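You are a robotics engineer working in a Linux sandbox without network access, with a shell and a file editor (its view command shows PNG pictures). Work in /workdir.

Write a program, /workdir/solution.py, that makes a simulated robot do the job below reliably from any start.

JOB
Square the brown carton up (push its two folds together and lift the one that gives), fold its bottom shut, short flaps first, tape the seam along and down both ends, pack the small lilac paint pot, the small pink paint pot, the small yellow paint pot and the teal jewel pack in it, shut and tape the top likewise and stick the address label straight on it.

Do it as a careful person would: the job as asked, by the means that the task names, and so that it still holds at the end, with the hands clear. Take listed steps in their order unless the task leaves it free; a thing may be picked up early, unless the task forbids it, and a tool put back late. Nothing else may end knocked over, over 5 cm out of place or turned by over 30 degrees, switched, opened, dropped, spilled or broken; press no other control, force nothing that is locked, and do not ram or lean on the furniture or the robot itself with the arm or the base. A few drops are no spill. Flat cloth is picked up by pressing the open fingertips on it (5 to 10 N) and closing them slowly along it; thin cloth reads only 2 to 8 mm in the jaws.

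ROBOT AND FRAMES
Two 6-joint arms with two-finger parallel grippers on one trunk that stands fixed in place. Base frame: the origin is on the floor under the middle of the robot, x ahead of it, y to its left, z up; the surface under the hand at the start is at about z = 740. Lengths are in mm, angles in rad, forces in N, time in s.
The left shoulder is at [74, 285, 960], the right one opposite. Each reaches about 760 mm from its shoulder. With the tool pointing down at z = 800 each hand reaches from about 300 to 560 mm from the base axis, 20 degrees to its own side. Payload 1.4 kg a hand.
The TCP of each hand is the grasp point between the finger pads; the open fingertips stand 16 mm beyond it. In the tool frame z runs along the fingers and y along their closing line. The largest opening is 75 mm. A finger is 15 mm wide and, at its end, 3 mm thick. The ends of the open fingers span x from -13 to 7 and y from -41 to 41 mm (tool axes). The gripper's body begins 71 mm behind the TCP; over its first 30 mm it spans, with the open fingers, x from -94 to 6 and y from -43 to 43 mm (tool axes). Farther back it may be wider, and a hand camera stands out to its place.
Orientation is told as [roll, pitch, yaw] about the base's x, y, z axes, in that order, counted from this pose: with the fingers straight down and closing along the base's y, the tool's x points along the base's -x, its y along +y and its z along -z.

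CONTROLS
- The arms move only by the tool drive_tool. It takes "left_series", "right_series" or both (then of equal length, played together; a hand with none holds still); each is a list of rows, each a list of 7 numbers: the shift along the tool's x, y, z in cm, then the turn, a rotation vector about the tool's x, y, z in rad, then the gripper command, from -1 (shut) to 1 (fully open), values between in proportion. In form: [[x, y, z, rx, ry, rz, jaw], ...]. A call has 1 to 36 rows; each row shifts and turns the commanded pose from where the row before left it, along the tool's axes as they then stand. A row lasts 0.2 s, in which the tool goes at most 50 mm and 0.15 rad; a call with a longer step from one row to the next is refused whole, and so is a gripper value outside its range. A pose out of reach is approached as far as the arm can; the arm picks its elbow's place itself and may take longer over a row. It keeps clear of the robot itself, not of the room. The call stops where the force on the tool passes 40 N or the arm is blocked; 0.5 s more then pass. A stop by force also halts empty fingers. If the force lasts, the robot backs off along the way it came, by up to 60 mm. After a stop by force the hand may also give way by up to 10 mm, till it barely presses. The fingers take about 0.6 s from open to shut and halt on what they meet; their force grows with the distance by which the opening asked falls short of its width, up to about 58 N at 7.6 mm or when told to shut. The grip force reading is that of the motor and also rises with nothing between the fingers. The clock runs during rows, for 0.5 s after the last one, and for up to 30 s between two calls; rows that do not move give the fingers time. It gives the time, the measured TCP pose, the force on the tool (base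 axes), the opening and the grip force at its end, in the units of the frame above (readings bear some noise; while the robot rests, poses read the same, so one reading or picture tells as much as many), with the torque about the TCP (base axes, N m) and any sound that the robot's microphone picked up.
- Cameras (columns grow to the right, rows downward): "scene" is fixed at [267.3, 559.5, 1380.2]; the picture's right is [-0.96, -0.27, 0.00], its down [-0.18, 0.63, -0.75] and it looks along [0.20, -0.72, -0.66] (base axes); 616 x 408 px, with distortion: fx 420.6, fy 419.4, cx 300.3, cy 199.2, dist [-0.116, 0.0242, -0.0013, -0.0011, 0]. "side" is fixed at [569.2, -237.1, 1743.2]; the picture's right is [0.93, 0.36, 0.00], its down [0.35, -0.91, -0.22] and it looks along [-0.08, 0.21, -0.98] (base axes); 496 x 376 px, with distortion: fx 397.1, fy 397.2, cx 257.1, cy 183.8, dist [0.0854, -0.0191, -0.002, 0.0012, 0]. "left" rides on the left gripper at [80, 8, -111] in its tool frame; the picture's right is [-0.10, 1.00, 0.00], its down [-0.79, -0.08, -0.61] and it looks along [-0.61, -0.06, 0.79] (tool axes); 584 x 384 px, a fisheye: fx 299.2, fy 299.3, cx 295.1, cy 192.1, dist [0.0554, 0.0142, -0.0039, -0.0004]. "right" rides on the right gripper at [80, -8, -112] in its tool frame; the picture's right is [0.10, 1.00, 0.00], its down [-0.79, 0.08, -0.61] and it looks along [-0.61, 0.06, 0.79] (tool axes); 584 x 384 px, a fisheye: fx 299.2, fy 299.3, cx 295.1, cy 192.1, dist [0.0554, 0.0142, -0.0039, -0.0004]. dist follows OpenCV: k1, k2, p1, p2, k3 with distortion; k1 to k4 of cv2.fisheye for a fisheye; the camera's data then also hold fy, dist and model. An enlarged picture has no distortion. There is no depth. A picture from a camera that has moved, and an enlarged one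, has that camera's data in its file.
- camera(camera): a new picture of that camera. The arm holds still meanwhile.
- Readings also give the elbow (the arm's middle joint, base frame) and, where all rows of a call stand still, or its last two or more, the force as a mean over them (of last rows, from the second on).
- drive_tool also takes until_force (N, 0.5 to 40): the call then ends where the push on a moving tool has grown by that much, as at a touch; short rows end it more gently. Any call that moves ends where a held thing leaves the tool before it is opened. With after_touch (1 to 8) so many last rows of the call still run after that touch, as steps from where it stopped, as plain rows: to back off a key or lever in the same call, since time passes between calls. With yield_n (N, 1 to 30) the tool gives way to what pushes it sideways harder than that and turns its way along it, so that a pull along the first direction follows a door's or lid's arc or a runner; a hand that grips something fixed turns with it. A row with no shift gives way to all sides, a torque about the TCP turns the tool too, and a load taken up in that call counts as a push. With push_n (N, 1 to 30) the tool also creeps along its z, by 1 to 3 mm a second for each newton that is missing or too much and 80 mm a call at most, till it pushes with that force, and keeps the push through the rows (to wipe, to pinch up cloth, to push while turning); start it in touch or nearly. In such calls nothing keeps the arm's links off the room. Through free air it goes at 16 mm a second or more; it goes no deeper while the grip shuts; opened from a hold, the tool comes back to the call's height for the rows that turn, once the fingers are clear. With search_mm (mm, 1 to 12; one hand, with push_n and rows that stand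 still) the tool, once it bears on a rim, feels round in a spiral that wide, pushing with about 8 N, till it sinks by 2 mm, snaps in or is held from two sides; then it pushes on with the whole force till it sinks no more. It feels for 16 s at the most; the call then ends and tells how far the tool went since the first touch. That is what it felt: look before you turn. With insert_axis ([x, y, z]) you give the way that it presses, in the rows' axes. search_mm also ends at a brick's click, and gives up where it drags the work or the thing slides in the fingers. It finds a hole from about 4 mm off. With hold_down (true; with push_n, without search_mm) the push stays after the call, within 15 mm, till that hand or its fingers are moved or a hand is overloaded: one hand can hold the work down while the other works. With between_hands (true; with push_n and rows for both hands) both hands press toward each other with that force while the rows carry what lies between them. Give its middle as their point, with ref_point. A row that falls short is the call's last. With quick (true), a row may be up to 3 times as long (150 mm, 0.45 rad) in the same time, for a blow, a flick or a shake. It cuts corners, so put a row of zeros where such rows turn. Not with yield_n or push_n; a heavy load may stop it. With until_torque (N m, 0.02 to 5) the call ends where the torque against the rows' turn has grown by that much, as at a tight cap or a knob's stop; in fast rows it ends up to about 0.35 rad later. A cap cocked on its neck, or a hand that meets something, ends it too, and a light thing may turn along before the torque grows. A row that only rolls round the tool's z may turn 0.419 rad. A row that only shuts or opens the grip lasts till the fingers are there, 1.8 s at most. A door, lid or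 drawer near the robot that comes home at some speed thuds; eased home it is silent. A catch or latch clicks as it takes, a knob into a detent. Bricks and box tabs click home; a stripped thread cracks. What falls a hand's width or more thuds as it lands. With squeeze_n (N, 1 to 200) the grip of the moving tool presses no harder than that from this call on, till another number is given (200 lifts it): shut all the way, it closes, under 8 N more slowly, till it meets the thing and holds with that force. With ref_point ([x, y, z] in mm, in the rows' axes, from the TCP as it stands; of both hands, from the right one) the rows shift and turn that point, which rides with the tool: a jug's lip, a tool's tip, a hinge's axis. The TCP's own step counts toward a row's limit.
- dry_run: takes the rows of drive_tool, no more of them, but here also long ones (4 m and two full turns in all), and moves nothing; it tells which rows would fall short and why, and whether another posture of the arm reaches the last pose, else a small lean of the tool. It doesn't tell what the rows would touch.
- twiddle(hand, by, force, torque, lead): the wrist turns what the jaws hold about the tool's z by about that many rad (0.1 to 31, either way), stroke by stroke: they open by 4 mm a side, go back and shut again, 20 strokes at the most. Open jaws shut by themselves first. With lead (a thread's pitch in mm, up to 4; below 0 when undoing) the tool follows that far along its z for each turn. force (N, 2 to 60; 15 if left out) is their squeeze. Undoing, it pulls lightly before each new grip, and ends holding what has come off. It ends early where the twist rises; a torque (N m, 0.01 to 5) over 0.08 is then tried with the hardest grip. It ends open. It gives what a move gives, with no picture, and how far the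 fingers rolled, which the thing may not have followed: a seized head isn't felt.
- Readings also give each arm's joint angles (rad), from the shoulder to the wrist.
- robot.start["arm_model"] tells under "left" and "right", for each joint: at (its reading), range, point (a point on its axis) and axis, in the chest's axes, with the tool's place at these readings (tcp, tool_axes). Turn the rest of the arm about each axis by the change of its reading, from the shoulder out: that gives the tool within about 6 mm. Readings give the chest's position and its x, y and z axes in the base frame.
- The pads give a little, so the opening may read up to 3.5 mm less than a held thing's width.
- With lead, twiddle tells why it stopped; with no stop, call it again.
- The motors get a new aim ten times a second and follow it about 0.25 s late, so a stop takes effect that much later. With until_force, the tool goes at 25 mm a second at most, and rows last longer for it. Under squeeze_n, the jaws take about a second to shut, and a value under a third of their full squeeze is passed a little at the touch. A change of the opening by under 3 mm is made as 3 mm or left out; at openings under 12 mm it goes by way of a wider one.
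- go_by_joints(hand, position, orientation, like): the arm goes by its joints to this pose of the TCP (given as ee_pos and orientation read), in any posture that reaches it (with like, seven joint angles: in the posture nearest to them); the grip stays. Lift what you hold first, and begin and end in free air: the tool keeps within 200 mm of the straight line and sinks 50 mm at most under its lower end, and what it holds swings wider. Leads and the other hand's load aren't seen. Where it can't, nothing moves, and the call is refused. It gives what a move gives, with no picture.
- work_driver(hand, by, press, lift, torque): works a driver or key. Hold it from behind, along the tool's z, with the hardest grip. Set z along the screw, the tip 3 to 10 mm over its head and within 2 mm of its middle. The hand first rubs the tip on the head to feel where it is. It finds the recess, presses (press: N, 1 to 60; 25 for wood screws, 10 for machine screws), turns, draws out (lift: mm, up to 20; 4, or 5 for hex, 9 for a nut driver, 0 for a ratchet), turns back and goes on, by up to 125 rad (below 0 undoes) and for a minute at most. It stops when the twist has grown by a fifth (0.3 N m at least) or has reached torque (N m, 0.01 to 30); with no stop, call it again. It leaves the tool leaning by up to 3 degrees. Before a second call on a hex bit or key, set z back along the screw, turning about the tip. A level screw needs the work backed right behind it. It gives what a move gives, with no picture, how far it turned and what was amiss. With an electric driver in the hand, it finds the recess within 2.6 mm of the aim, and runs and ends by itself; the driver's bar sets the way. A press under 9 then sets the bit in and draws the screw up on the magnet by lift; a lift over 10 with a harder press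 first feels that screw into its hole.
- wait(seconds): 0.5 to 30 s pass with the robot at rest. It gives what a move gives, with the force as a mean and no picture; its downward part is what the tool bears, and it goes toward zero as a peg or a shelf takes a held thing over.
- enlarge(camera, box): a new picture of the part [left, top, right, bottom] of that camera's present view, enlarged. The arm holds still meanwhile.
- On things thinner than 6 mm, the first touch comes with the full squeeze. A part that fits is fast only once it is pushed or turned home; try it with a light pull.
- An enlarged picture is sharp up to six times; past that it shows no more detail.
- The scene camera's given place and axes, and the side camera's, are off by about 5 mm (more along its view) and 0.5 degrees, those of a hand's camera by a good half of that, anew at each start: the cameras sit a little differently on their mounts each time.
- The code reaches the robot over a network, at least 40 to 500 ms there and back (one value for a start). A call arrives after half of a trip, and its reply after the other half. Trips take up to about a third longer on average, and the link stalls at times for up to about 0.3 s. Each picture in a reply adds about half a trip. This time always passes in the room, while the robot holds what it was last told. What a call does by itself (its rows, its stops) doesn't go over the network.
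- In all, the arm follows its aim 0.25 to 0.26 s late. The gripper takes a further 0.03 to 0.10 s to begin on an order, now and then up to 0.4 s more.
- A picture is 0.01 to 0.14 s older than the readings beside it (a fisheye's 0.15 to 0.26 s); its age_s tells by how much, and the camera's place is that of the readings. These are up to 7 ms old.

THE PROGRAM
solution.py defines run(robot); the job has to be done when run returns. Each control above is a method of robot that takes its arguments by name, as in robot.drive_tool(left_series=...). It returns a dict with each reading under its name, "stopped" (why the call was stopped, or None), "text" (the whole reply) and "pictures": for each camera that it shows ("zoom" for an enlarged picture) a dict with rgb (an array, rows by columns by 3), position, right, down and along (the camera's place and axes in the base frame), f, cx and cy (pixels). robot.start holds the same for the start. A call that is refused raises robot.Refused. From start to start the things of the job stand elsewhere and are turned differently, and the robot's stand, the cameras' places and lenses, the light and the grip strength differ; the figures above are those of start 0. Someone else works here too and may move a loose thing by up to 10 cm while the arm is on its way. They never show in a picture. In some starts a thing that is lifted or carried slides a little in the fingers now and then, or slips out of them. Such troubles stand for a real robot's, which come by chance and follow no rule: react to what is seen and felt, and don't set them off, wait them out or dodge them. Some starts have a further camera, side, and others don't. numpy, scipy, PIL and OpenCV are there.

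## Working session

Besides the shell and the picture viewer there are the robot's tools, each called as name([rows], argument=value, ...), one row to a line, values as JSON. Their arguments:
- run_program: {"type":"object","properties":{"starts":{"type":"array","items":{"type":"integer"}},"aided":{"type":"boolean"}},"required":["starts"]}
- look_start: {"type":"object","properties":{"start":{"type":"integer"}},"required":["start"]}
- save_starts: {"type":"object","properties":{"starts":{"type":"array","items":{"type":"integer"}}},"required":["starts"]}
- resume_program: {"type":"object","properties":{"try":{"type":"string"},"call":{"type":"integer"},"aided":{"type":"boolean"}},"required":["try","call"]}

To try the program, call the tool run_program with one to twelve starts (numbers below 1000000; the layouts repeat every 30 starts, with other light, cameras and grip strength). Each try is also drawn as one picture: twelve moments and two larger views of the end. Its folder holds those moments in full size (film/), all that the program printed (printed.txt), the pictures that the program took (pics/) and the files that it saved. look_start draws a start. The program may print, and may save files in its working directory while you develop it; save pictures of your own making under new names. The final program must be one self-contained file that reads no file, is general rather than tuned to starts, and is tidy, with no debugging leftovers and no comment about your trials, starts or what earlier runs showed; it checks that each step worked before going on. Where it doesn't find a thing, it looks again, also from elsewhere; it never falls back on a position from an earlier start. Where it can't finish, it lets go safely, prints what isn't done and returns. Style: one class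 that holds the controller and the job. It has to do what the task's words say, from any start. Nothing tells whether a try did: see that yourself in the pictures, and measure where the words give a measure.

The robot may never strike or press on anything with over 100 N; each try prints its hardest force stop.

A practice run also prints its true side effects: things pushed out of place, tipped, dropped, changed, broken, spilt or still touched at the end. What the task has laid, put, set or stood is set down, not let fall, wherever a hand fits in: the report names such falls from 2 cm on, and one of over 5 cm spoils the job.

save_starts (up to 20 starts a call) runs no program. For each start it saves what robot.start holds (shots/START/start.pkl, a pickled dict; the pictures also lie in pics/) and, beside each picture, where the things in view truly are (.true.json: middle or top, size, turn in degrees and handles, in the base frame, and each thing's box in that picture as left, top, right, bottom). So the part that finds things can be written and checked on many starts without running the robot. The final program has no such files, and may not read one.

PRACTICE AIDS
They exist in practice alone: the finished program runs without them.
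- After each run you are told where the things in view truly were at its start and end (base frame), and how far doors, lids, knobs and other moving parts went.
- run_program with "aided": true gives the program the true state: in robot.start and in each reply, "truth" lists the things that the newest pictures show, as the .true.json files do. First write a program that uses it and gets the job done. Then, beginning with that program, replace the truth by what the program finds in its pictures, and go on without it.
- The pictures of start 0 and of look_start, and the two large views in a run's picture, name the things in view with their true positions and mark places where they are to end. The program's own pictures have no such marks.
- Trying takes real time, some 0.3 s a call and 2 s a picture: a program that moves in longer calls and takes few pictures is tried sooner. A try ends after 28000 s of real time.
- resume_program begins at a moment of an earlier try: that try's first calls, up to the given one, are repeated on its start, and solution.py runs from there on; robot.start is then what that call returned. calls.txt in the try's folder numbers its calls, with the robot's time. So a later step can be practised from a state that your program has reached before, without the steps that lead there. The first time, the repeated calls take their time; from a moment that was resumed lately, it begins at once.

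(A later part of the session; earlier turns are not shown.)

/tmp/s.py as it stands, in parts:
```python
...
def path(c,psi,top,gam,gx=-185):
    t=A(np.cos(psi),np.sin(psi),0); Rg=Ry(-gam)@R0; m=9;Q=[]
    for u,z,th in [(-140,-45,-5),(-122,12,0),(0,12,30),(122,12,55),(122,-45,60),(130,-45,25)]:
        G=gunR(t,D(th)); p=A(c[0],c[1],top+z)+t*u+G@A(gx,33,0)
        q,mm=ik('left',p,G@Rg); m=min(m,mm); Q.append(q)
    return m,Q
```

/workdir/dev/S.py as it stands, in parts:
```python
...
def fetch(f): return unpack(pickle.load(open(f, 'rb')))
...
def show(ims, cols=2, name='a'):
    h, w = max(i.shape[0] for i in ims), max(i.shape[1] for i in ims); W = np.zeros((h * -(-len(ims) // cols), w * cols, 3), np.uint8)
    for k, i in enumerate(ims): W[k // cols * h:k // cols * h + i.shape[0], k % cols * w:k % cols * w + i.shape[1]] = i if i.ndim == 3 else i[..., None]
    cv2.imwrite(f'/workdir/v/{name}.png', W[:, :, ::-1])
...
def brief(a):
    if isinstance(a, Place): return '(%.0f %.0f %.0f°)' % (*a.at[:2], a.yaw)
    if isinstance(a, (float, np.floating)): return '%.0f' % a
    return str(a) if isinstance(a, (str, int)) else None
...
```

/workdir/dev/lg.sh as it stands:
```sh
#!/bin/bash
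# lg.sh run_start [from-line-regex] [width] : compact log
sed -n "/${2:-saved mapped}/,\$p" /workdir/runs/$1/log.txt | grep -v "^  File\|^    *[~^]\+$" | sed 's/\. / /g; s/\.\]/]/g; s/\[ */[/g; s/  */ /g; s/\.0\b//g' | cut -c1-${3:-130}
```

```bash
cd /workdir && dev/lg.sh 096_start42 'saved find' 150 | grep -v "^#[0-9]* T:" | head -70
```

```text
== saved find things at call 30 t 47.5
#30 t48 > choose_station blank (400 120 118°) 0 70
 station (350 120 94°) via (371 215 142°)
#30 t48 > relocate pink pot 0
#30 t48 >> take pink pot 0
#35 saw pink pot (463 -88 3°) m0.80 err [-4.3 -6.1] 
#40 saw pink pot (463 -88 3°) m0.85 err [-3.6 -6.1] 
#41 leg 1 r err [-4 1 4] F [0 0 2] w64 
#44 leg 2 r err [-2 -1 2] F [0 0 1] w64 
#48 leg 0 r err [1 0 -7] F [1 1 -3] w64 
#53 saw pink pot (440 -19 0°) m0.89 err [-2.5 -5.9] 
#58 saw pink pot (438 -19 0°) m0.88 err [-4.8 -5.6] 
#59 leg 1 r err [-5 0 4] F [2 0 2] w63 
#62 leg 2 r err [-1 -1 4] F [-0 0 2] w63 
#65 leg 3 r err [-2 -3 -7] F [3 1 -2] w44 
#65 t119 >> set_down
#65 t119 >>> convey pink pot
#68 leg 1 r err [-2 -4 2] F [1 0 1] w44 
#70 leg 2 r err [-5 -1 0] F [-8 -2 4] w44 
#72 leg 3 r err [-1 0 -8] F [-1 1 -3] w56 
#72 t131 > slide_blank (371 215 142°)
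#78 saw blank (417 215 141°) [1] m0.82 err [-3.9 -3.7] -0.5°
#79 leg 1 l err [-5 0 -2] F [1 -1 1] w0 r err [-8 2 -2] F [0 0 1] w0 
#80 leg 2 l err [-8 1 -0] F [-1 -1 9] w0 r err [-9 1 1] F [-1 0 9] w0 
#81 leg 3 l err [2 -1 -0] F [6 -0 4] w0 r err [-5 7 2] F [5 3 5] w0 
#82 leg 4 l err [4 -1 -1] F [0 2 -2] w0 r err [-1 3 -5] F [-1 0 -3] w0 
#82 t146 >> inspect blank
#88 saw blank (397 215 143°) [0] m0.84 err [-2.6 -5.2] 0.2°
#88 t151 > choose_station blank (400 120 118°) 0 100
 station (350 120 102°) via (337 155 143°)
#88 t151 > relocate lilac pot 0
#88 t151 >> take lilac pot 0
#94 saw lilac pot (599 -72 2°) m0.85 err [-6.2 -5.9] 
#99 saw lilac pot (599 -71 2°) m0.75 err [-5.8 -5.3] 
#100 leg 1 r err [-1 -2 3] F [-5 -3 2] w63 
#103 leg 2 r err [-2 -0 -1] F [-3 -1 3] w63 
#106 leg 3 r err [-1 -0 -7] F [2 2 -3] w45 
#106 t197 >> set_down
#106 t197 >>> convey lilac pot
#109 leg 1 r err [-7 -5 -4] F [2 0 1] w45 
#111 leg 2 r err [-0 0 0] F [-5 0 1] w45 
#113 leg 3 r err [1 1 -3] F [-1 0 -2] w56 
#113 t208 > slide_blank (337 155 143°)
#119 saw blank (398 213 143°) [0] m0.80 err [-2.1 -7.2] -0°
#120 leg 1 l err [-6 2 -4] F [-0 1 2] w0 r err [-7 -0 -1] F [1 1 2] w0 
#121 leg 2 l err [-8 2 1] F [-1 2 10] w0 r err [-9 -1 1] F [-2 -2 8] w0 
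#122 leg 3 l err [2 1 2] F [5 1 6] w0 r err [2 -0 2] F [3 3 4] w0 
#123 leg 4 l err [2 0 -2] F [0 -1 -2] w0 r err [2 -2 -4] F [-1 -0 -2] w0 
#123 t224 >> inspect blank
#129 saw blank (349 161 148°) [1] m0.91 err [-2.9 -4.7] 0.9°
#129 t229 > choose_station blank (400 120 118°) 0 130
 station (375 145 94°) via (317 129 148°)
#129 t229 > slide_blank (317 129 148°)
#135 saw blank (349 161 148°) [1] m0.87 err [-3 -4.9] 1°
#136 leg 1 l err [-6 2 -3] F [1 0 2] w0 r err [-2 -4 -2] F [-0 1 2] w0 
#137 leg 2 l err [-8 4 1] F [-2 2 11] w0 r err [-5 -6 2] F [-0 -0 7] w0 
#138 leg 3 l err [1 7 2] F [4 2 7] w0 r err [5 -2 3] F [6 4 5] w0 
#139 leg 4 l err [4 1 -1] F [0 0 -1] w0 r err [3 -3 -4] F [-1 -0 -2] w0 
#139 t263 >> inspect blank
#145 saw blank (325 135 147°) [1] m0.92 err [-2.9 -4.5] -0°
#145 t268 > choose_station blank (400 120 118°) 0 180
 station (375 145 94°) 
#145 t268 > slide_blank (375 145 94°)
#151 saw blank (324 133 147°) [1] m0.88 err [-3.8 -5.6] 0.1°
#152 leg 1 l err [-5 2 -3] F [-0 1 3] w0 r err [0 -2 4] F [-2 -0 2] w0 
#153 leg 2 l err [-7 4 2] F [-0 1 12] w0 r err [-3 -4 2] F [4 3 9] w0 
#154 leg 3 l err [-16 -3 2] F [-8 -0 10] w0 r err [15 -0 3] F [6 2 4] w0 
#155 leg 4 l err [1 -4 -2] F [-1 0 -3] w0 r err [5 -4 -2] F [-0 -0 -2] w0 
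#155 t305 >> inspect blank
#161 saw blank (356 145 126°) [1] m0.89 err [-3.5 -3.8] -0.5°
```

```bash
cd /workdir && dev/lg.sh 096_start19 '> peel' 150 | head -48
```

```text
#917 t1462 >> peel
#923 saw label (600 -233 -9°) m0.81 err [-6.6 -1.7] -0.3°
#924 leg 1 r err [-1 1 2] F [-3 0 2] w30 
#925 T: fb=90 bt=90 ft=90 lt=93 rt=93 None 90
#927 leg 2 r err [-0 -1 0] F [-4 -1 4] w30 
#928 T: fb=90 bt=90 ft=90 lt=93 rt=93 None 90
#930 leg 3 r err [-1 -2 -6] F [-0 1 -3] w0 
#931 T: fb=90 bt=90 ft=90 lt=93 rt=93 None 90
#939 saw carton (392 34 26°) [843 88 86 90 83 79] m0.69
#939 T: rb=89 bt=90 ft=90 lt=93 rt=93 None 90
#942 leg 1 r err [3 1 7] F [0 0 5] w0 
#943 T: rb=89 bt=90 ft=90 lt=93 rt=93 None 90
#945 leg 1 l err [-4 -1 6] F [5 1 6] w0 
#946 T: rb=89 bt=90 ft=90 lt=93 rt=93 None 90
#947 leg 2 r err [-0 1 -2] F [2 3 -1] w14 
#948 T: rb=89 bt=90 ft=90 lt=93 rt=93 None 90
#951 leg 2 l err [-1 3 -1] F [-0 -1 -2] w0 
#952 T: rb=89 bt=90 ft=90 lt=93 rt=93 ([297, -64, 748], -162) 90
#952 t1537 >> inspect carton
#958 saw carton (289 -63 18°) [843 87 86 90 84 77] m0.77
#958 T: bb=90 rb=89 bt=90 ft=90 lt=93 rt=93 None 90
== saved stick on at call 962 t 1545.2
#962 t1545 > return_gun
#962 t1545 >> inspect tape gun
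#967 saw tape gun (424 471 69°) m0.91 err [-1.9 1.3] -0.7°
#967 t1554 >> swing_gun (602 303 11°)
#967 t1554 >>> grasp_gun
#972 saw tape gun (423 473 70°) m0.87 err [-3.7 2.9] -0.3°
#973 leg 1 l err [-11 1 -1] F [0 -1 1] w55 
#974 T: bb=90 rb=89 bt=90 ft=90 lt=93 rt=93 None 90
#977 leg 2 l err [-10 -0 -0] F [0 -0 7] w55 
#978 T: bb=90 rb=89 bt=90 ft=90 lt=93 rt=93 None 90
#983 t1580 >>> lay_gun (602 303 11°)
#992 saw tape gun (606 303 11°) m0.77 err [-3.5 1.8] 0.6°
#992 t1588 >> inspect tape gun
#997 saw tape gun (604 302 10°) m0.94 err [-4.9 0.3] -0.1°
== saved put back at call 997 t 1592.2
#997 t1592 > withdraw
wall -1 right 0.74 1003
wall 1 left 0.85 1006
```

```bash
cd /workdir && dev/lg.sh 096_start42 '#161 saw' 170 | grep -v "^#[0-9]* T:" | head -50; grep -E "^9(4[7-9]|5[0-2]) " runs/096_start19/calls.txt | cut -c1-200;  dev/lg.sh 096_start36 '> peel' 150 | sed -n 8,22p
```

```text
947 1518.0 s drive_tool
948 1518.2 s camera
949 1526.3 s drive_tool
950 1534.2 s drive_tool
951 1536.6 s drive_tool
952 1536.8 s camera
#1069 T: fb=90 bt=90 ft=90 lt=92 rt=90 None 90
#1077 saw carton (401 46 29°) [843 89 86 81 89 81] m0.76
#1077 T: bt=90 ft=90 lt=92 rt=90 None 90
#1079 leg 1 r err [5 2 9] F [0 -2 4] w0 
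#1080 T: bt=90 ft=90 lt=92 rt=90 None 90
#1082 leg 1 l err [23 9 10] F [4 6 11] w0 
#1083 T: bt=90 ft=90 lt=92 rt=90 None 90
#1084 leg 2 r err [1 1 1] F [3 2 0] w14 
#1085 T: bt=90 ft=90 lt=92 rt=90 None 90
#1088 leg 2 l err [1 -4 -5] F [-1 -0 -3] w0 
#1089 T: bt=90 ft=90 lt=92 rt=90 None 90
#1089 t1988 >> inspect carton
#1095 saw carton (402 44 29°) [843 88 87 77 85 79] m0.85
#1095 T: bt=90 ft=90 lt=92 rt=90 None 90
== saved stick on at call 1099 t 1997
```

View /workdir/runs/096_start42/film.png

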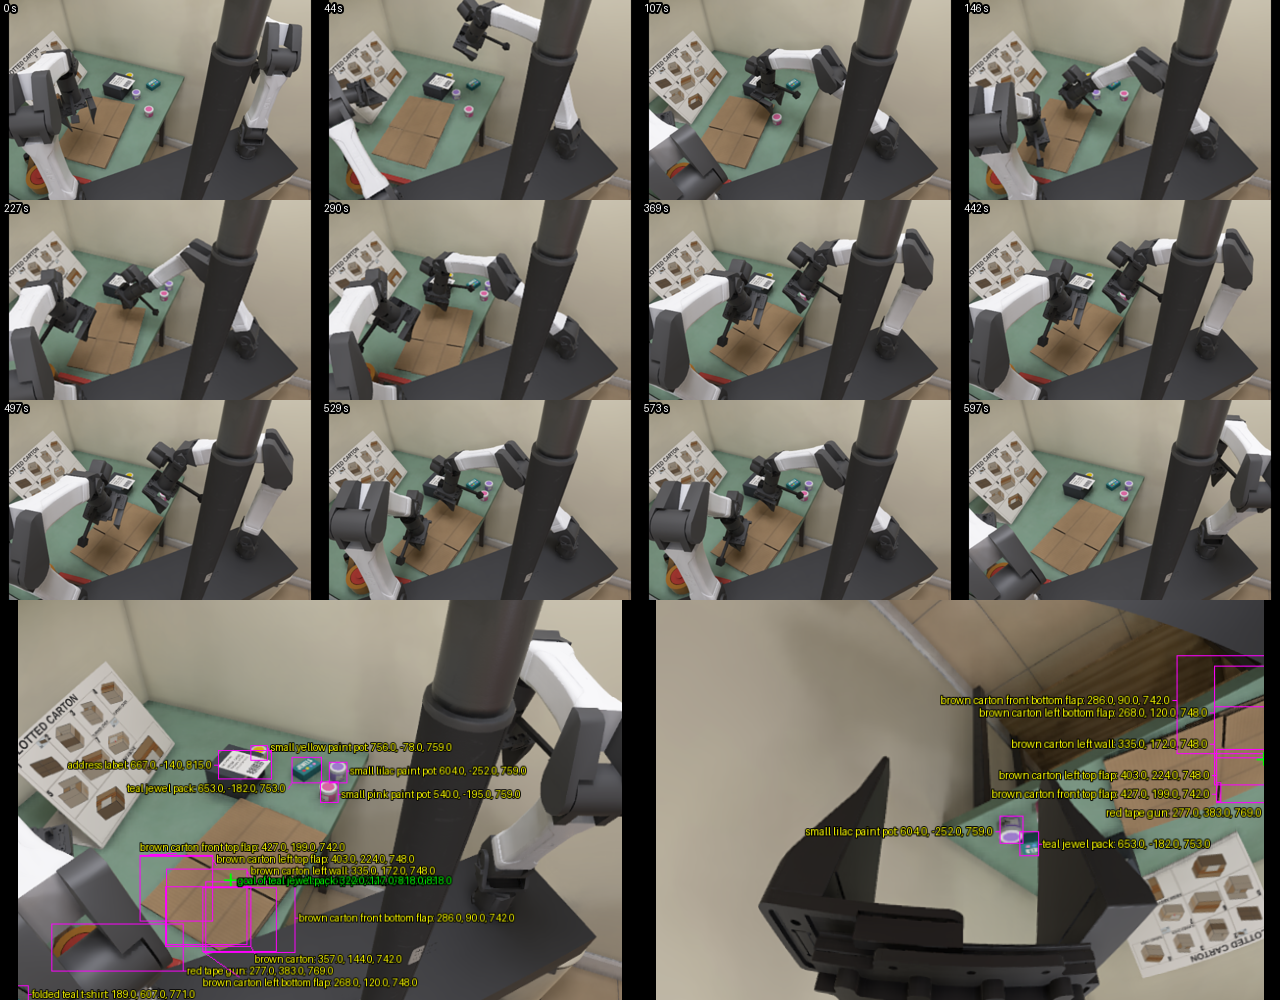

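```bash
cd /workdir && dev/lg.sh 096_start42 'saved find' 170 | grep -v "^#[0-9]* T:" | sed -n '70,125p'
```

```text
#161 saw blank (356 145 126°) [1] m0.89 err [-3.5 -3.8] -0.5°
#161 t310 > choose_station blank (400 120 118°) 0 250
 station (400 95 102°) 
#161 t310 > slide_blank (400 95 102°)
#167 saw blank (355 142 127°) [1] m0.80 err [-3.8 -6.9] -0.4°
#168 leg 1 l err [-5 4 -4] F [1 0 2] w0 r err [-2 -3 -1] F [-0 0 1] w0 
#169 leg 2 l err [-8 5 -0] F [-1 2 12] w0 r err [-3 -4 3] F [-0 0 6] w0 
#170 leg 3 l err [-51 28 0] F [-9 5 12] w0 r err [11 7 4] F [4 5 4] w0 
#171 leg 4 l err [1 -1 -4] F [0 -0 -3] w0 r err [3 -1 -4] F [-0 -0 -3] w0 
#171 t330 >> inspect blank
#177 saw blank (354 144 126°) [2] m0.87 err [-3.6 -4.6] -0.9°
#177 t335 > open_blank 25
!! TROUBLE square the carton up Trouble('the left hand cannot get at the blank') [('erect', 1720), ('open_blank', 1650), ('approach', 1361)]
#177 t335 > withdraw
#180 t346 > choose_station blank (400 120 118°) 0 70
 station (400 95 110°) 
#180 t346 > slide_blank (400 95 110°)
#186 saw blank (356 142 126°) [1] m0.79 err [-2.1 -7 ] -0.8°
#187 leg 1 l err [-5 4 -3] F [0 2 1] w0 r err [-2 -5 -1] F [-2 -0 2] w0 
#188 leg 2 l err [-9 5 -0] F [-1 1 11] w0 r err [-2 -5 3] F [2 0 9] w0 
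#189 leg 3 l err [-51 34 -0] F [-11 7 13] w0 r err [7 9 4] F [5 5 4] w0 
#190 leg 4 l err [2 -0 -4] F [-1 1 -2] w0 r err [1 -1 -4] F [-1 -0 -3] w0 
#190 t364 >> inspect blank
#196 saw blank (355 144 126°) [2] m0.89 err [-3.3 -4.4] -0.9°
#196 t369 > choose_station blank (400 120 118°) 0 100
 station (400 95 110°) 
#196 t369 > slide_blank (400 95 110°)
#202 saw blank (355 141 127°) [1] m0.76 err [-3 -6.8] -0.2°
#203 leg 1 l err [-5 4 -4] F [1 0 2] w0 r err [-1 -4 -1] F [-1 -0 1] w0 
#204 leg 2 l err [-8 6 0] F [-2 2 12] w0 r err [-3 -5 3] F [0 0 7] w0 
#205 leg 3 l err [-49 32 0] F [-9 6 12] w0 r err [7 9 4] F [6 6 4] w0 
#206 leg 4 l err [2 0 -4] F [1 1 -2] w0 r err [2 -0 -4] F [-1 0 -2] w0 
#206 t388 >> inspect blank
#212 saw blank (354 144 126°) [2] m0.86 err [-3.6 -4.3] -0.8°
#212 t393 > choose_station blank (400 120 118°) 0 130
 station (400 95 110°) 
#212 t393 > slide_blank (400 95 110°)
#218 saw blank (355 141 127°) [1] m0.85 err [-2.8 -7 ] -0°
#219 leg 1 l err [-5 3 -2] F [0 1 2] w0 r err [-3 -2 -1] F [-1 0 1] w0 
#220 leg 2 l err [-9 5 0] F [-2 2 12] w0 r err [-4 -2 3] F [-1 -0 7] w0 
#221 leg 3 l err [-45 28 0] F [-8 6 12] w0 r err [6 9 4] F [4 6 4] w0 
#222 leg 4 l err [2 -0 -3] F [-0 0 -3] w0 r err [1 -0 -4] F [-1 0 -2] w0 
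#222 t412 >> inspect blank
#228 saw blank (354 143 126°) [2] m0.88 err [-4.1 -4.1] -0.6°
#228 t417 > choose_station blank (400 120 118°) 0 180
 station (400 95 110°) 
#228 t417 > slide_blank (400 95 110°)
#234 saw blank (356 140 127°) [1] m0.77 err [-1.8 -7.2] 0°
#235 leg 1 l err [-6 3 -4] F [0 1 2] w0 r err [-3 -2 -1] F [-0 1 2] w0 
#236 leg 2 l err [-8 4 0] F [0 0 13] w0 r err [-4 -3 3] F [-1 1 8] w0 
#237 leg 3 l err [-47 28 0] F [-8 5 12] w0 r err [4 9 4] F [3 6 4] w0 
#238 leg 4 l err [2 -0 -4] F [0 0 -2] w0 r err [2 -0 -5] F [-1 1 -2] w0 
#238 t436 >> inspect blank
#244 saw blank (354 142 127°) [2] m0.89 err [-3.9 -4.6] -0.5°
#244 t441 > choose_station blank (400 120 118°) 0 250
 station (400 95 110°) 
```

```bash
cd /workdir && dev/lg.sh 096_start42 'saved find' 170 | grep "^#[0-9]* T:" | head -14; cd v; python3 - <<'E'
import sys; sys.path.insert(0,'../dev')
from S import *
d=fetch('../runs/096_start42/st_30.pkl'); t=d['table']; print(t, {k:brief(v) for k,v in d['places'].items()})
import glob
fs=sorted(glob.glob('../runs/096_start42/views/*'))
print([f.split('/')[-1] for f in fs if 160<int(f.split('/')[-1][:3])<180])
ims=[]
for n in ('175','176','177'):
    for f in glob.glob(f'../runs/096_start42/views/{n}_*'):
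        v=fetch(f)[0]; ims.append(v.rgb)
show(ims,2)
E
```

```text
#78 T: bw=178 lw=2 ([393, 184, 818], -38) 0
#88 T: bw=178 lw=2 ([373, 185, 818], -37) 0
#119 T: bw=178 lw=2 ([373, 185, 818], -37) 0
#129 T: bw=178 lw=2 ([328, 128, 818], -33) 0
#135 T: bw=178 lw=2 ([328, 128, 818], -33) 0
#145 T: bw=178 lw=2 ([303, 102, 818], -33) 0
#151 T: bw=178 lw=2 ([303, 102, 818], -33) 0
#161 T: bw=178 lw=2 ([323, 122, 818], -53) 0
#167 T: bw=178 lw=2 ([323, 122, 818], -53) 0
#177 T: bw=178 lw=2 ([322, 122, 818], -53) 0
#186 T: bw=178 lw=2 ([322, 122, 818], -53) 0
#196 T: bw=178 lw=2 ([322, 121, 818], -53) 0
#202 T: bw=178 lw=2 ([322, 121, 818], -53) 0
#212 T: bw=178 lw=2 ([322, 121, 818], -53) 0
Place(at=array([ 662. , -396.8,    0. ]), yaw=np.float64(45.0), shape=(np.float64(934.5525240414966),), match=1, doubt=None) {'tape gun': '(399 464 54°)', 'label': '(663 -19 43°)', 'lilac pot': '(601 -71 2°)', 'pink pot': '(463 -87 3°)', 'yellow pot': '(752 -84 -1°)', 'jewel pack': '(649 -188 116°)', 'blank': '(416 215 142°)', 'card': '(750 246 55°)'}
['161_right.pkl', '164_scene.pkl', '165_side.pkl', '166_left.pkl', '167_right.pkl', '174_scene.pkl', '175_side.pkl', '176_left.pkl', '177_right.pkl']
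```

View /workdir/v/a.png

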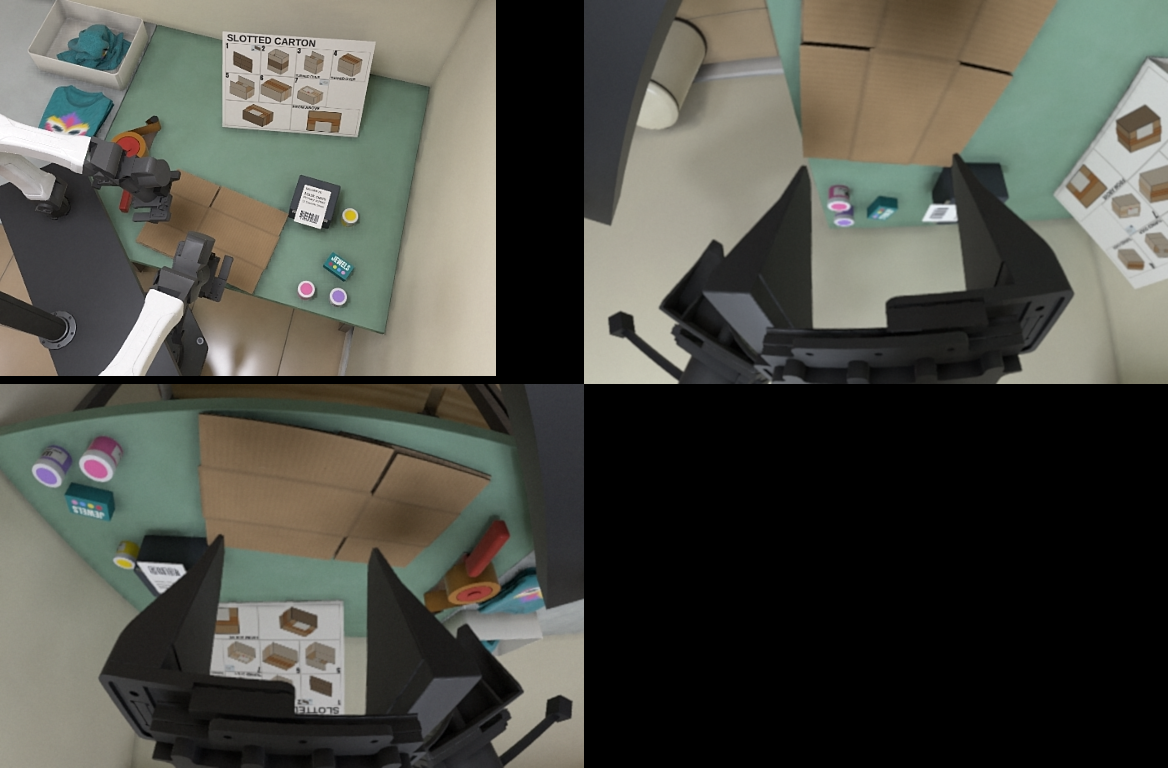

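```bash
cd /workdir && grep -n '!!' runs/096_start36/log.txt | cut -c1-120; for s in 63 38 41 43 14 16 19; do echo $s $(grep -c 'tape pass failed' runs/096_start$s/log.txt); done; dev/lg.sh 096_start36 'saved fold_longs' 130 | grep -v "^#[0-9]* T:" | grep -v "note: None heard" | awk '/> tape_seam/{n++} n>=1' | awk '/!!/{k++} k<1' | tail -42
```

```text
580:!! tape pass failed: the tape does not stick down the far wall
607:!! tape pass failed: the tape does not stick down the far wall
627:!! tape pass failed: the tape does not stick all along
63 10
38 15
41 15
43 15
14 15
16 15
19 0
== saved fold_longs at call 846 t 1483
#846 t1483 >> tape
#846 t1483 >>> choose_station carton (400 20 28°) 0 70
 station (400 45 28°) 
#846 t1483 >>> bring (400 45 28°)
#852 saw carton (382 58 22°) [843 88 53 89 45 88] m0.86
#853 leg 1 l err [1 -4 -2] F [-1 0 3] w0 r err [-6 -2 -5] F [5 0 -0] w0 
#856 leg 2 l err [-1 -1 -3] F [-4 7 3] w0 r err [3 0 -1] F [7 -5 -1] w0 
#858 leg 3 l err [-4 -6 -0] F [-1 4 3] w0 r err [7 -0 -2] F [-4 -3 0] w0 
#860 leg 4 l err [-3 -3 -3] F [0 -1 -4] w0 r err [1 0 1] F [-6 -1 1] w0 
#865 saw carton (404 46 29°) [843 88 52 89 45 88] m0.82
#865 t1507 >>> choose_station carton (400 20 28°) 0 100
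 station (404 46 29°) stay
#865 t1507 >>> fetch_gun
#865 t1507 >>>> choose_station tape gun (360 529 85°) 0 70
 station (364 532 85°) stay
#865 t1507 >>>> grasp_gun
#870 saw tape gun (371 529 85°) m0.79 err [-2.7 -3 ] -0.5°
#871 leg 1 l err [-8 -3 -1] F [0 1 2] w54 
#875 leg 2 l err [-5 -0 -2] F [1 -1 2] w54 
#879 t1534 >>> tape_seam (404 46 29°) 0 6
#882 grip [-195.8 33.3 757.2] turned [0 1.2 -0.2] centre err [-4.6 3.1 -0.6]
#886 saw carton (403 45 30°) [843 88 52 89 45 86] m0.88
#887 leg 1 r err [-5 1 -3] F [-0 0 1] w0 
#890 leg 2 r err [-13 4 -2] F [0 3 19] w0 
#895 roll [-143 -50 18] at [-146 8 -62] lean 18 
#898 roll [-126 -50 9 6.5] at [-126 -7 -48] lean 9 rip
#899 roll [-126 -26 13 6.5] at [-123 -4 -25] lean 12 rip
#900 roll [-126 -20 16 6.5] at [-124 -1 -20] lean 15 rip
#901 roll [-107 16 14 0.5] at [-101 -2 15] lean 13 
#902 roll [-50 12 12 0.5 12 ] at [-47 -4 12] lean 10 rip, rip
#904 roll [-8 12 22 0.5 12 ] at [-1 -2 12] lean 20 rip, rip
#905 roll [34 12 36 0.5 12 ] at [43 -4 12] lean 33 rip
#906 roll [76 12 46 0.5 12 ] at [82 -1 13] lean 43 rip, rip
#908 roll [92 12 46 0.5 9 ] at [96 -1 12] lean 44 rip
#909 roll [96 12 46 0.5 9 ] at [101 -0 13] lean 44 
#910 roll [135 -13 58] at [135 4 -11] lean 56 
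#913 roll [125 -13 58 -6.5] at [123 3 -17] lean 59 
#914 roll [125 -36 58 -6.5] at [122 2 -22] lean 59 
#915 roll [125 -52 58 -6.5] at [122 -1 -39] lean 59 
#916 roll [125 -56 58 -6.5] at [122 -2 -41] lean 59 
#917 roll [125 -60 58 -6.5] at [122 -2 -45] lean 59 
```

```bash
cd /workdir && sed -n '545,680p' runs/096_start36/log.txt | grep -E 'roll|!!|saw carton|grip' | sed 's/\. / /g; s/\.\]/]/g; s/\[ */[/g; s/  */ /g' | sed -n '20,95p' | cut -c1-100; grep '!!' runs/096_start38/log.txt | sort | uniq -c | cut -c1-140;  dev/lg.sh 096_start36 'saved pack' 150 | awk '/> tape$/{exit} 1' | grep -E 'leg [23]|T:|saw' | tail -32
```

```text
!! tape pass failed: the tape does not stick down the far wall
#926 grip [-195.2 34.4 759.7] turned [0 0.1 -0.4] centre err [-3 -0.3 1.3]
#930 saw carton (404 44 30°) [843 88 88 84 89 82] m0.89
#939 roll [-143 -50 18] at [-146 8 -62] lean 18 
#942 roll [-126 -50 9 6.5] at [-126 -6 -48] lean 9 rip
#943 roll [-126 -26 13 6.5] at [-124 -6 -23] lean 12 rip
#944 roll [-126 -20 16 6.5] at [-124 -3 -18] lean 15 rip
#945 roll [-107 16 14 0.5] at [-100 -2 15] lean 13 
#946 roll [-50 12 12 0.5 12 ] at [-47 -3 13] lean 11 rip, rip
#948 roll [-8 12 22 0.5 12 ] at [-1 -2 13] lean 20 rip, rip
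#949 roll [34 12 36 0.5 12 ] at [45 -3 13] lean 33 rip
#950 roll [76 12 46 0.5 12 ] at [85 -3 12] lean 43 rip, rip
#952 roll [92 12 46 0.5 9 ] at [97 -2 13] lean 44 rip
#953 roll [135 -13 58] at [136 4 -10] lean 56 
#956 roll [125 -13 58 -6.5] at [123 3 -14] lean 59 
#957 roll [125 -36 58 -6.5] at [122 2 -20] lean 59 
#958 roll [125 -52 58 -6.5] at [122 -0 -36] lean 59 
#959 roll [125 -56 58 -6.5] at [122 -0 -38] lean 60 
#960 roll [125 -60 58 -6.5] at [122 -1 -42] lean 60 
#961 roll [125 -64 58 -6.5] at [122 -1 -45] lean 60 
!! tape pass failed: the tape does not stick down the far wall
#970 grip [-194.4 35.5 756.8] turned [0 -1.1 -0.9] centre err [-3.1 0.9 1.5]
#974 saw carton (404 44 29°) [843 87 57 85 89 86] m0.89
#983 roll [-143 -50 18] at [-147 7 -61] lean 18 
#986 roll [-126 -50 9 7] at [-125 -6 -50] lean 9 rip
#987 roll [-126 -26 13 7] at [-124 -5 -25] lean 12 rip
#988 roll [-126 -20 16 7] at [-123 -3 -20] lean 15 
#989 roll [-126 -15 18 7] at [-124 -1 -16] lean 17 
#990 roll [-126 -10 20 7] at [-124 0 -12] lean 19 
#991 roll [-126 -5 20 7] at [-123 0 -8] lean 19 
#992 roll [-107 16 14 0.5] at [-100 -1 16] lean 12 
#993 roll [-50 12 12 0.5 12 ] at [-50 -5 13] lean 11 
!! tape pass failed: the tape does not stick all along
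#1002 grip [-196.5 33.4 758.3] turned [0 -0.3 -0.5] centre err [-4.6 0.8 0.7]
#1006 saw carton (404 44 29°) [843 88 57 84 88 89] m0.90
#1015 roll [-143 -50 18] at [-147 8 -62] lean 18 
#1018 roll [-126 -50 9 7] at [-125 -8 -49] lean 9 rip
#1019 roll [-126 -26 13 7] at [-124 -5 -23] lean 12 rip
#1020 roll [-126 -20 16 7] at [-124 -3 -18] lean 15 rip
#1021 roll [-107 16 14 0.5] at [-100 -1 15] lean 12 
#1022 roll [-50 12 12 0.5 12 ] at [-48 -4 13] lean 10 rip, rip
#1024 roll [-8 12 22 0.5 12 ] at [-1 -2 13] lean 20 rip, rip
#1025 roll [34 12 36 0.5 12 ] at [44 -4 13] lean 33 rip, rip
#1026 roll [76 12 46 0.5 12 ] at [83 -1 13] lean 43 rip, rip
#1028 roll [92 12 46 0.5 9 ] at [98 0 13] lean 44 rip
#1029 roll [135 -13 58] at [136 5 -13] lean 56 
#1032 roll [125 -13 58 -7] at [123 5 -17] lean 59 rip
#1033 roll [125 -36 58 -7] at [122 3 -21] lean 59 rip
#1034 roll [125 -52 58 -7] at [122 -0 -35] lean 59 
#1035 roll [125 -56 58 -7] at [122 -1 -35] lean 59 
#1036 roll [125 -60 58 -7] at [122 -1 -41] lean 60 rip
#1037 roll [125 -64 58 -7] at [122 -1 -45] lean 60 
#1038 roll [132 -61 25 -7] at [127 -5 -48] lean 27 snap, rip, rip, snap
#1053 saw carton (402 44 29°) [843 88 90 84 87 81] m0.88
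#1077 saw carton (401 46 29°) [843 89 86 81 89 81] m0.76
      1 !! TROUBLE put the tape gun back KeyError('tape gun') [('return_gun', 1958), ('inspect', 1236), ('middle', 1194)]
      3 !! TROUBLE shut and tape the top Trouble('the tape does not stick') [('close', 2157), ('tape', 2147)]
      1 !! tape pass failed: the carton does not stand right for taping
      6 !! tape pass failed: the left hand cannot get at the carton
      8 !! tape pass failed: the tape does not stick all along
#775 saw carton (413 33 36°) [843 88 3 92 -1 87] m0.80 err [-4.4 -2.7] -0.3°
#775 T: bb=90 fb=90 lb=89 lt=92 rt=86 ([417, 36, 748], -144) 90
#781 saw carton (410 33 36°) [843 89 0 92 -3 88] m0.88 err [-7.4 -3.1] 0.2°
#781 T: bb=90 fb=90 lt=92 rt=86 ([417, 36, 748], -144) 90
#783 T: bb=90 fb=90 lt=92 rt=86 ([417, 36, 748], -144) 90
#785 leg 2 l err [-0 -3 -1] F [-7 8 4] w0 r err [2 -2 0] F [9 -4 -2] w0 
#786 T: bb=90 fb=90 lt=92 rt=86 ([420, 33, 748], -144) 90
#787 leg 3 l err [1 3 -5] F [0 2 -3] w0 r err [-9 -1 -0] F [8 -5 -1] w0 
#788 T: bb=90 fb=90 lt=92 rt=86 ([401, 48, 748], -156) 90
#790 T: bb=90 fb=90 lt=92 rt=86 ([401, 48, 748], -156) 90
#794 saw carton (395 47 24°) [843 87 1 91 -1 86] m0.86 err [-5.8 -0.7] 0.2°
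#794 T: bb=90 fb=90 rb=89 lt=92 rt=86 ([401, 48, 748], -156) 90
#800 saw carton (391 47 23°) [843 87 2 91 2 87] m0.91 err [-9.9 -1.1] -0.9°
#800 T: bb=90 fb=90 lt=92 rt=86 ([401, 48, 748], -156) 90
#802 T: bb=90 fb=90 lt=92 rt=86 ([401, 48, 748], -156) 90
#805 leg 2 l err [-1 -1 2] F [-0 -1 12] w0 r err [-0 1 -0] F [1 -1 13] w0 
#806 T: bb=90 fb=90 lt=92 rt=86 ([401, 48, 748], -156) 90
#808 leg 3 l err [2 -2 20] F [-9 10 18] w0 r err [2 -7 -0] F [-4 -11 12] w0 
#809 T: bb=90 fb=90 rb=89 bt=76 ft=90 lt=103 rt=96 ([401, 48, 748], -156) 90
#811 T: bb=90 fb=90 rb=89 bt=42 ft=52 lt=92 rt=87 ([401, 48, 748], -156) 90
#821 saw carton (392 46 23°) [843 88 52 90 43 85] m0.92
#821 T: bb=90 lb=89 bt=42 ft=52 lt=92 rt=87 None 90
#826 saw carton (393 49 24°) [843 88 48 90 43 89] m0.92
#826 T: bb=90 bt=42 ft=52 lt=92 rt=87 None 90
#828 T: bb=90 bt=42 ft=52 lt=92 rt=87 None 90
#831 leg 2 l err [-2 -1 -18] F [2 -1 5] w0 r err [-11 -1 -31] F [0 -0 2] w0 
#832 T: bb=90 bt=61 ft=66 lt=92 rt=88 None 90
#833 leg 3 l err [-0 -8 5] F [-2 3 10] w0 r err [1 3 1] F [-2 -2 9] w0 
#834 T: bb=90 bt=85 ft=90 lt=92 rt=90 None 90
#836 T: bb=90 bt=48 ft=53 lt=92 rt=88 None 90
#846 saw carton (383 58 24°) [843 88 51 89 49 89] m0.92
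#846 T: lb=89 bt=48 ft=53 lt=92 rt=88 None 90
```

```bash
cd /workdir && sed -n '575,680p' runs/096_start36/log.txt | grep -E 'T:|!!' | cut -c1-100 | uniq -f1; ls runs/096_start36/views | awk -F_ '$1>=878 && $1<=1045' | tr '\n' ' '; python3 - <<'E'
import sys; sys.path.insert(0,'dev')
import os; os.chdir('v')
sys.path.insert(0,'../dev')
from S import *
for n in ('881_left','882_scene'):
    try:
        v,T=fetch(f'../runs/096_start36/views/{n}.pkl'); print(n, T.get('red tape gun'))
    except Exception as e: print(e)
E
```

```text
!! tape pass failed: the tape does not stick down the far wall
#930 T:  bt=90 ft=90 lt=92 rt=91 None 90
!! tape pass failed: the tape does not stick down the far wall
#974 T:  bt=90 ft=90 lt=92 rt=91 None 90
!! tape pass failed: the tape does not stick all along
#1006 T:  bt=90 ft=90 lt=92 rt=91 None 90
#1053 T:  bt=90 ft=90 lt=92 rt=90 None 90
#1061 T:  fb=90 bt=90 ft=90 lt=92 rt=90 None 90
#1077 T:  bt=90 ft=90 lt=92 rt=90 None 90
1001_left.pkl 1002_scene.pkl 1005_scene.pkl 1006_side.pkl 1012_scene.pkl 1013_side.pkl 1014_right.pkl 881_left.pkl 882_scene.pkl 885_scene.pkl 886_side.pkl 892_scene.pkl 893_side.pkl 894_right.pkl 921_scene.pkl 922_side.pkl 923_right.pkl 925_left.pkl 926_scene.pkl 929_scene.pkl 930_side.pkl 936_scene.pkl 937_side.pkl 938_right.pkl 965_scene.pkl 966_side.pkl 967_right.pkl 969_left.pkl 970_scene.pkl 973_scene.pkl 974_side.pkl 980_scene.pkl 981_side.pkl 982_right.pkl 997_scene.pkl 998_side.pkl 999_right.pkl 881_left {'name': 'red tape gun', 'centre': [204.0, -27.0, 1061.0], 'size': [307.0, 125.0, 58.0], 'yaw': -17.0, 'tilt': 91, 'foot_top_z': [905.0, 1216.0], 'handles': [[216.0, -18.0, 1154.0]]}
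882_scene {'name': 'red tape gun', 'centre': [204.0, -27.0, 1061.0], 'size': [307.0, 125.0, 58.0], 'yaw': -17.0, 'tilt': 91, 'foot_top_z': [905.0, 1216.0], 'handles': [[216.0, -18.0, 1154.0]]}
```

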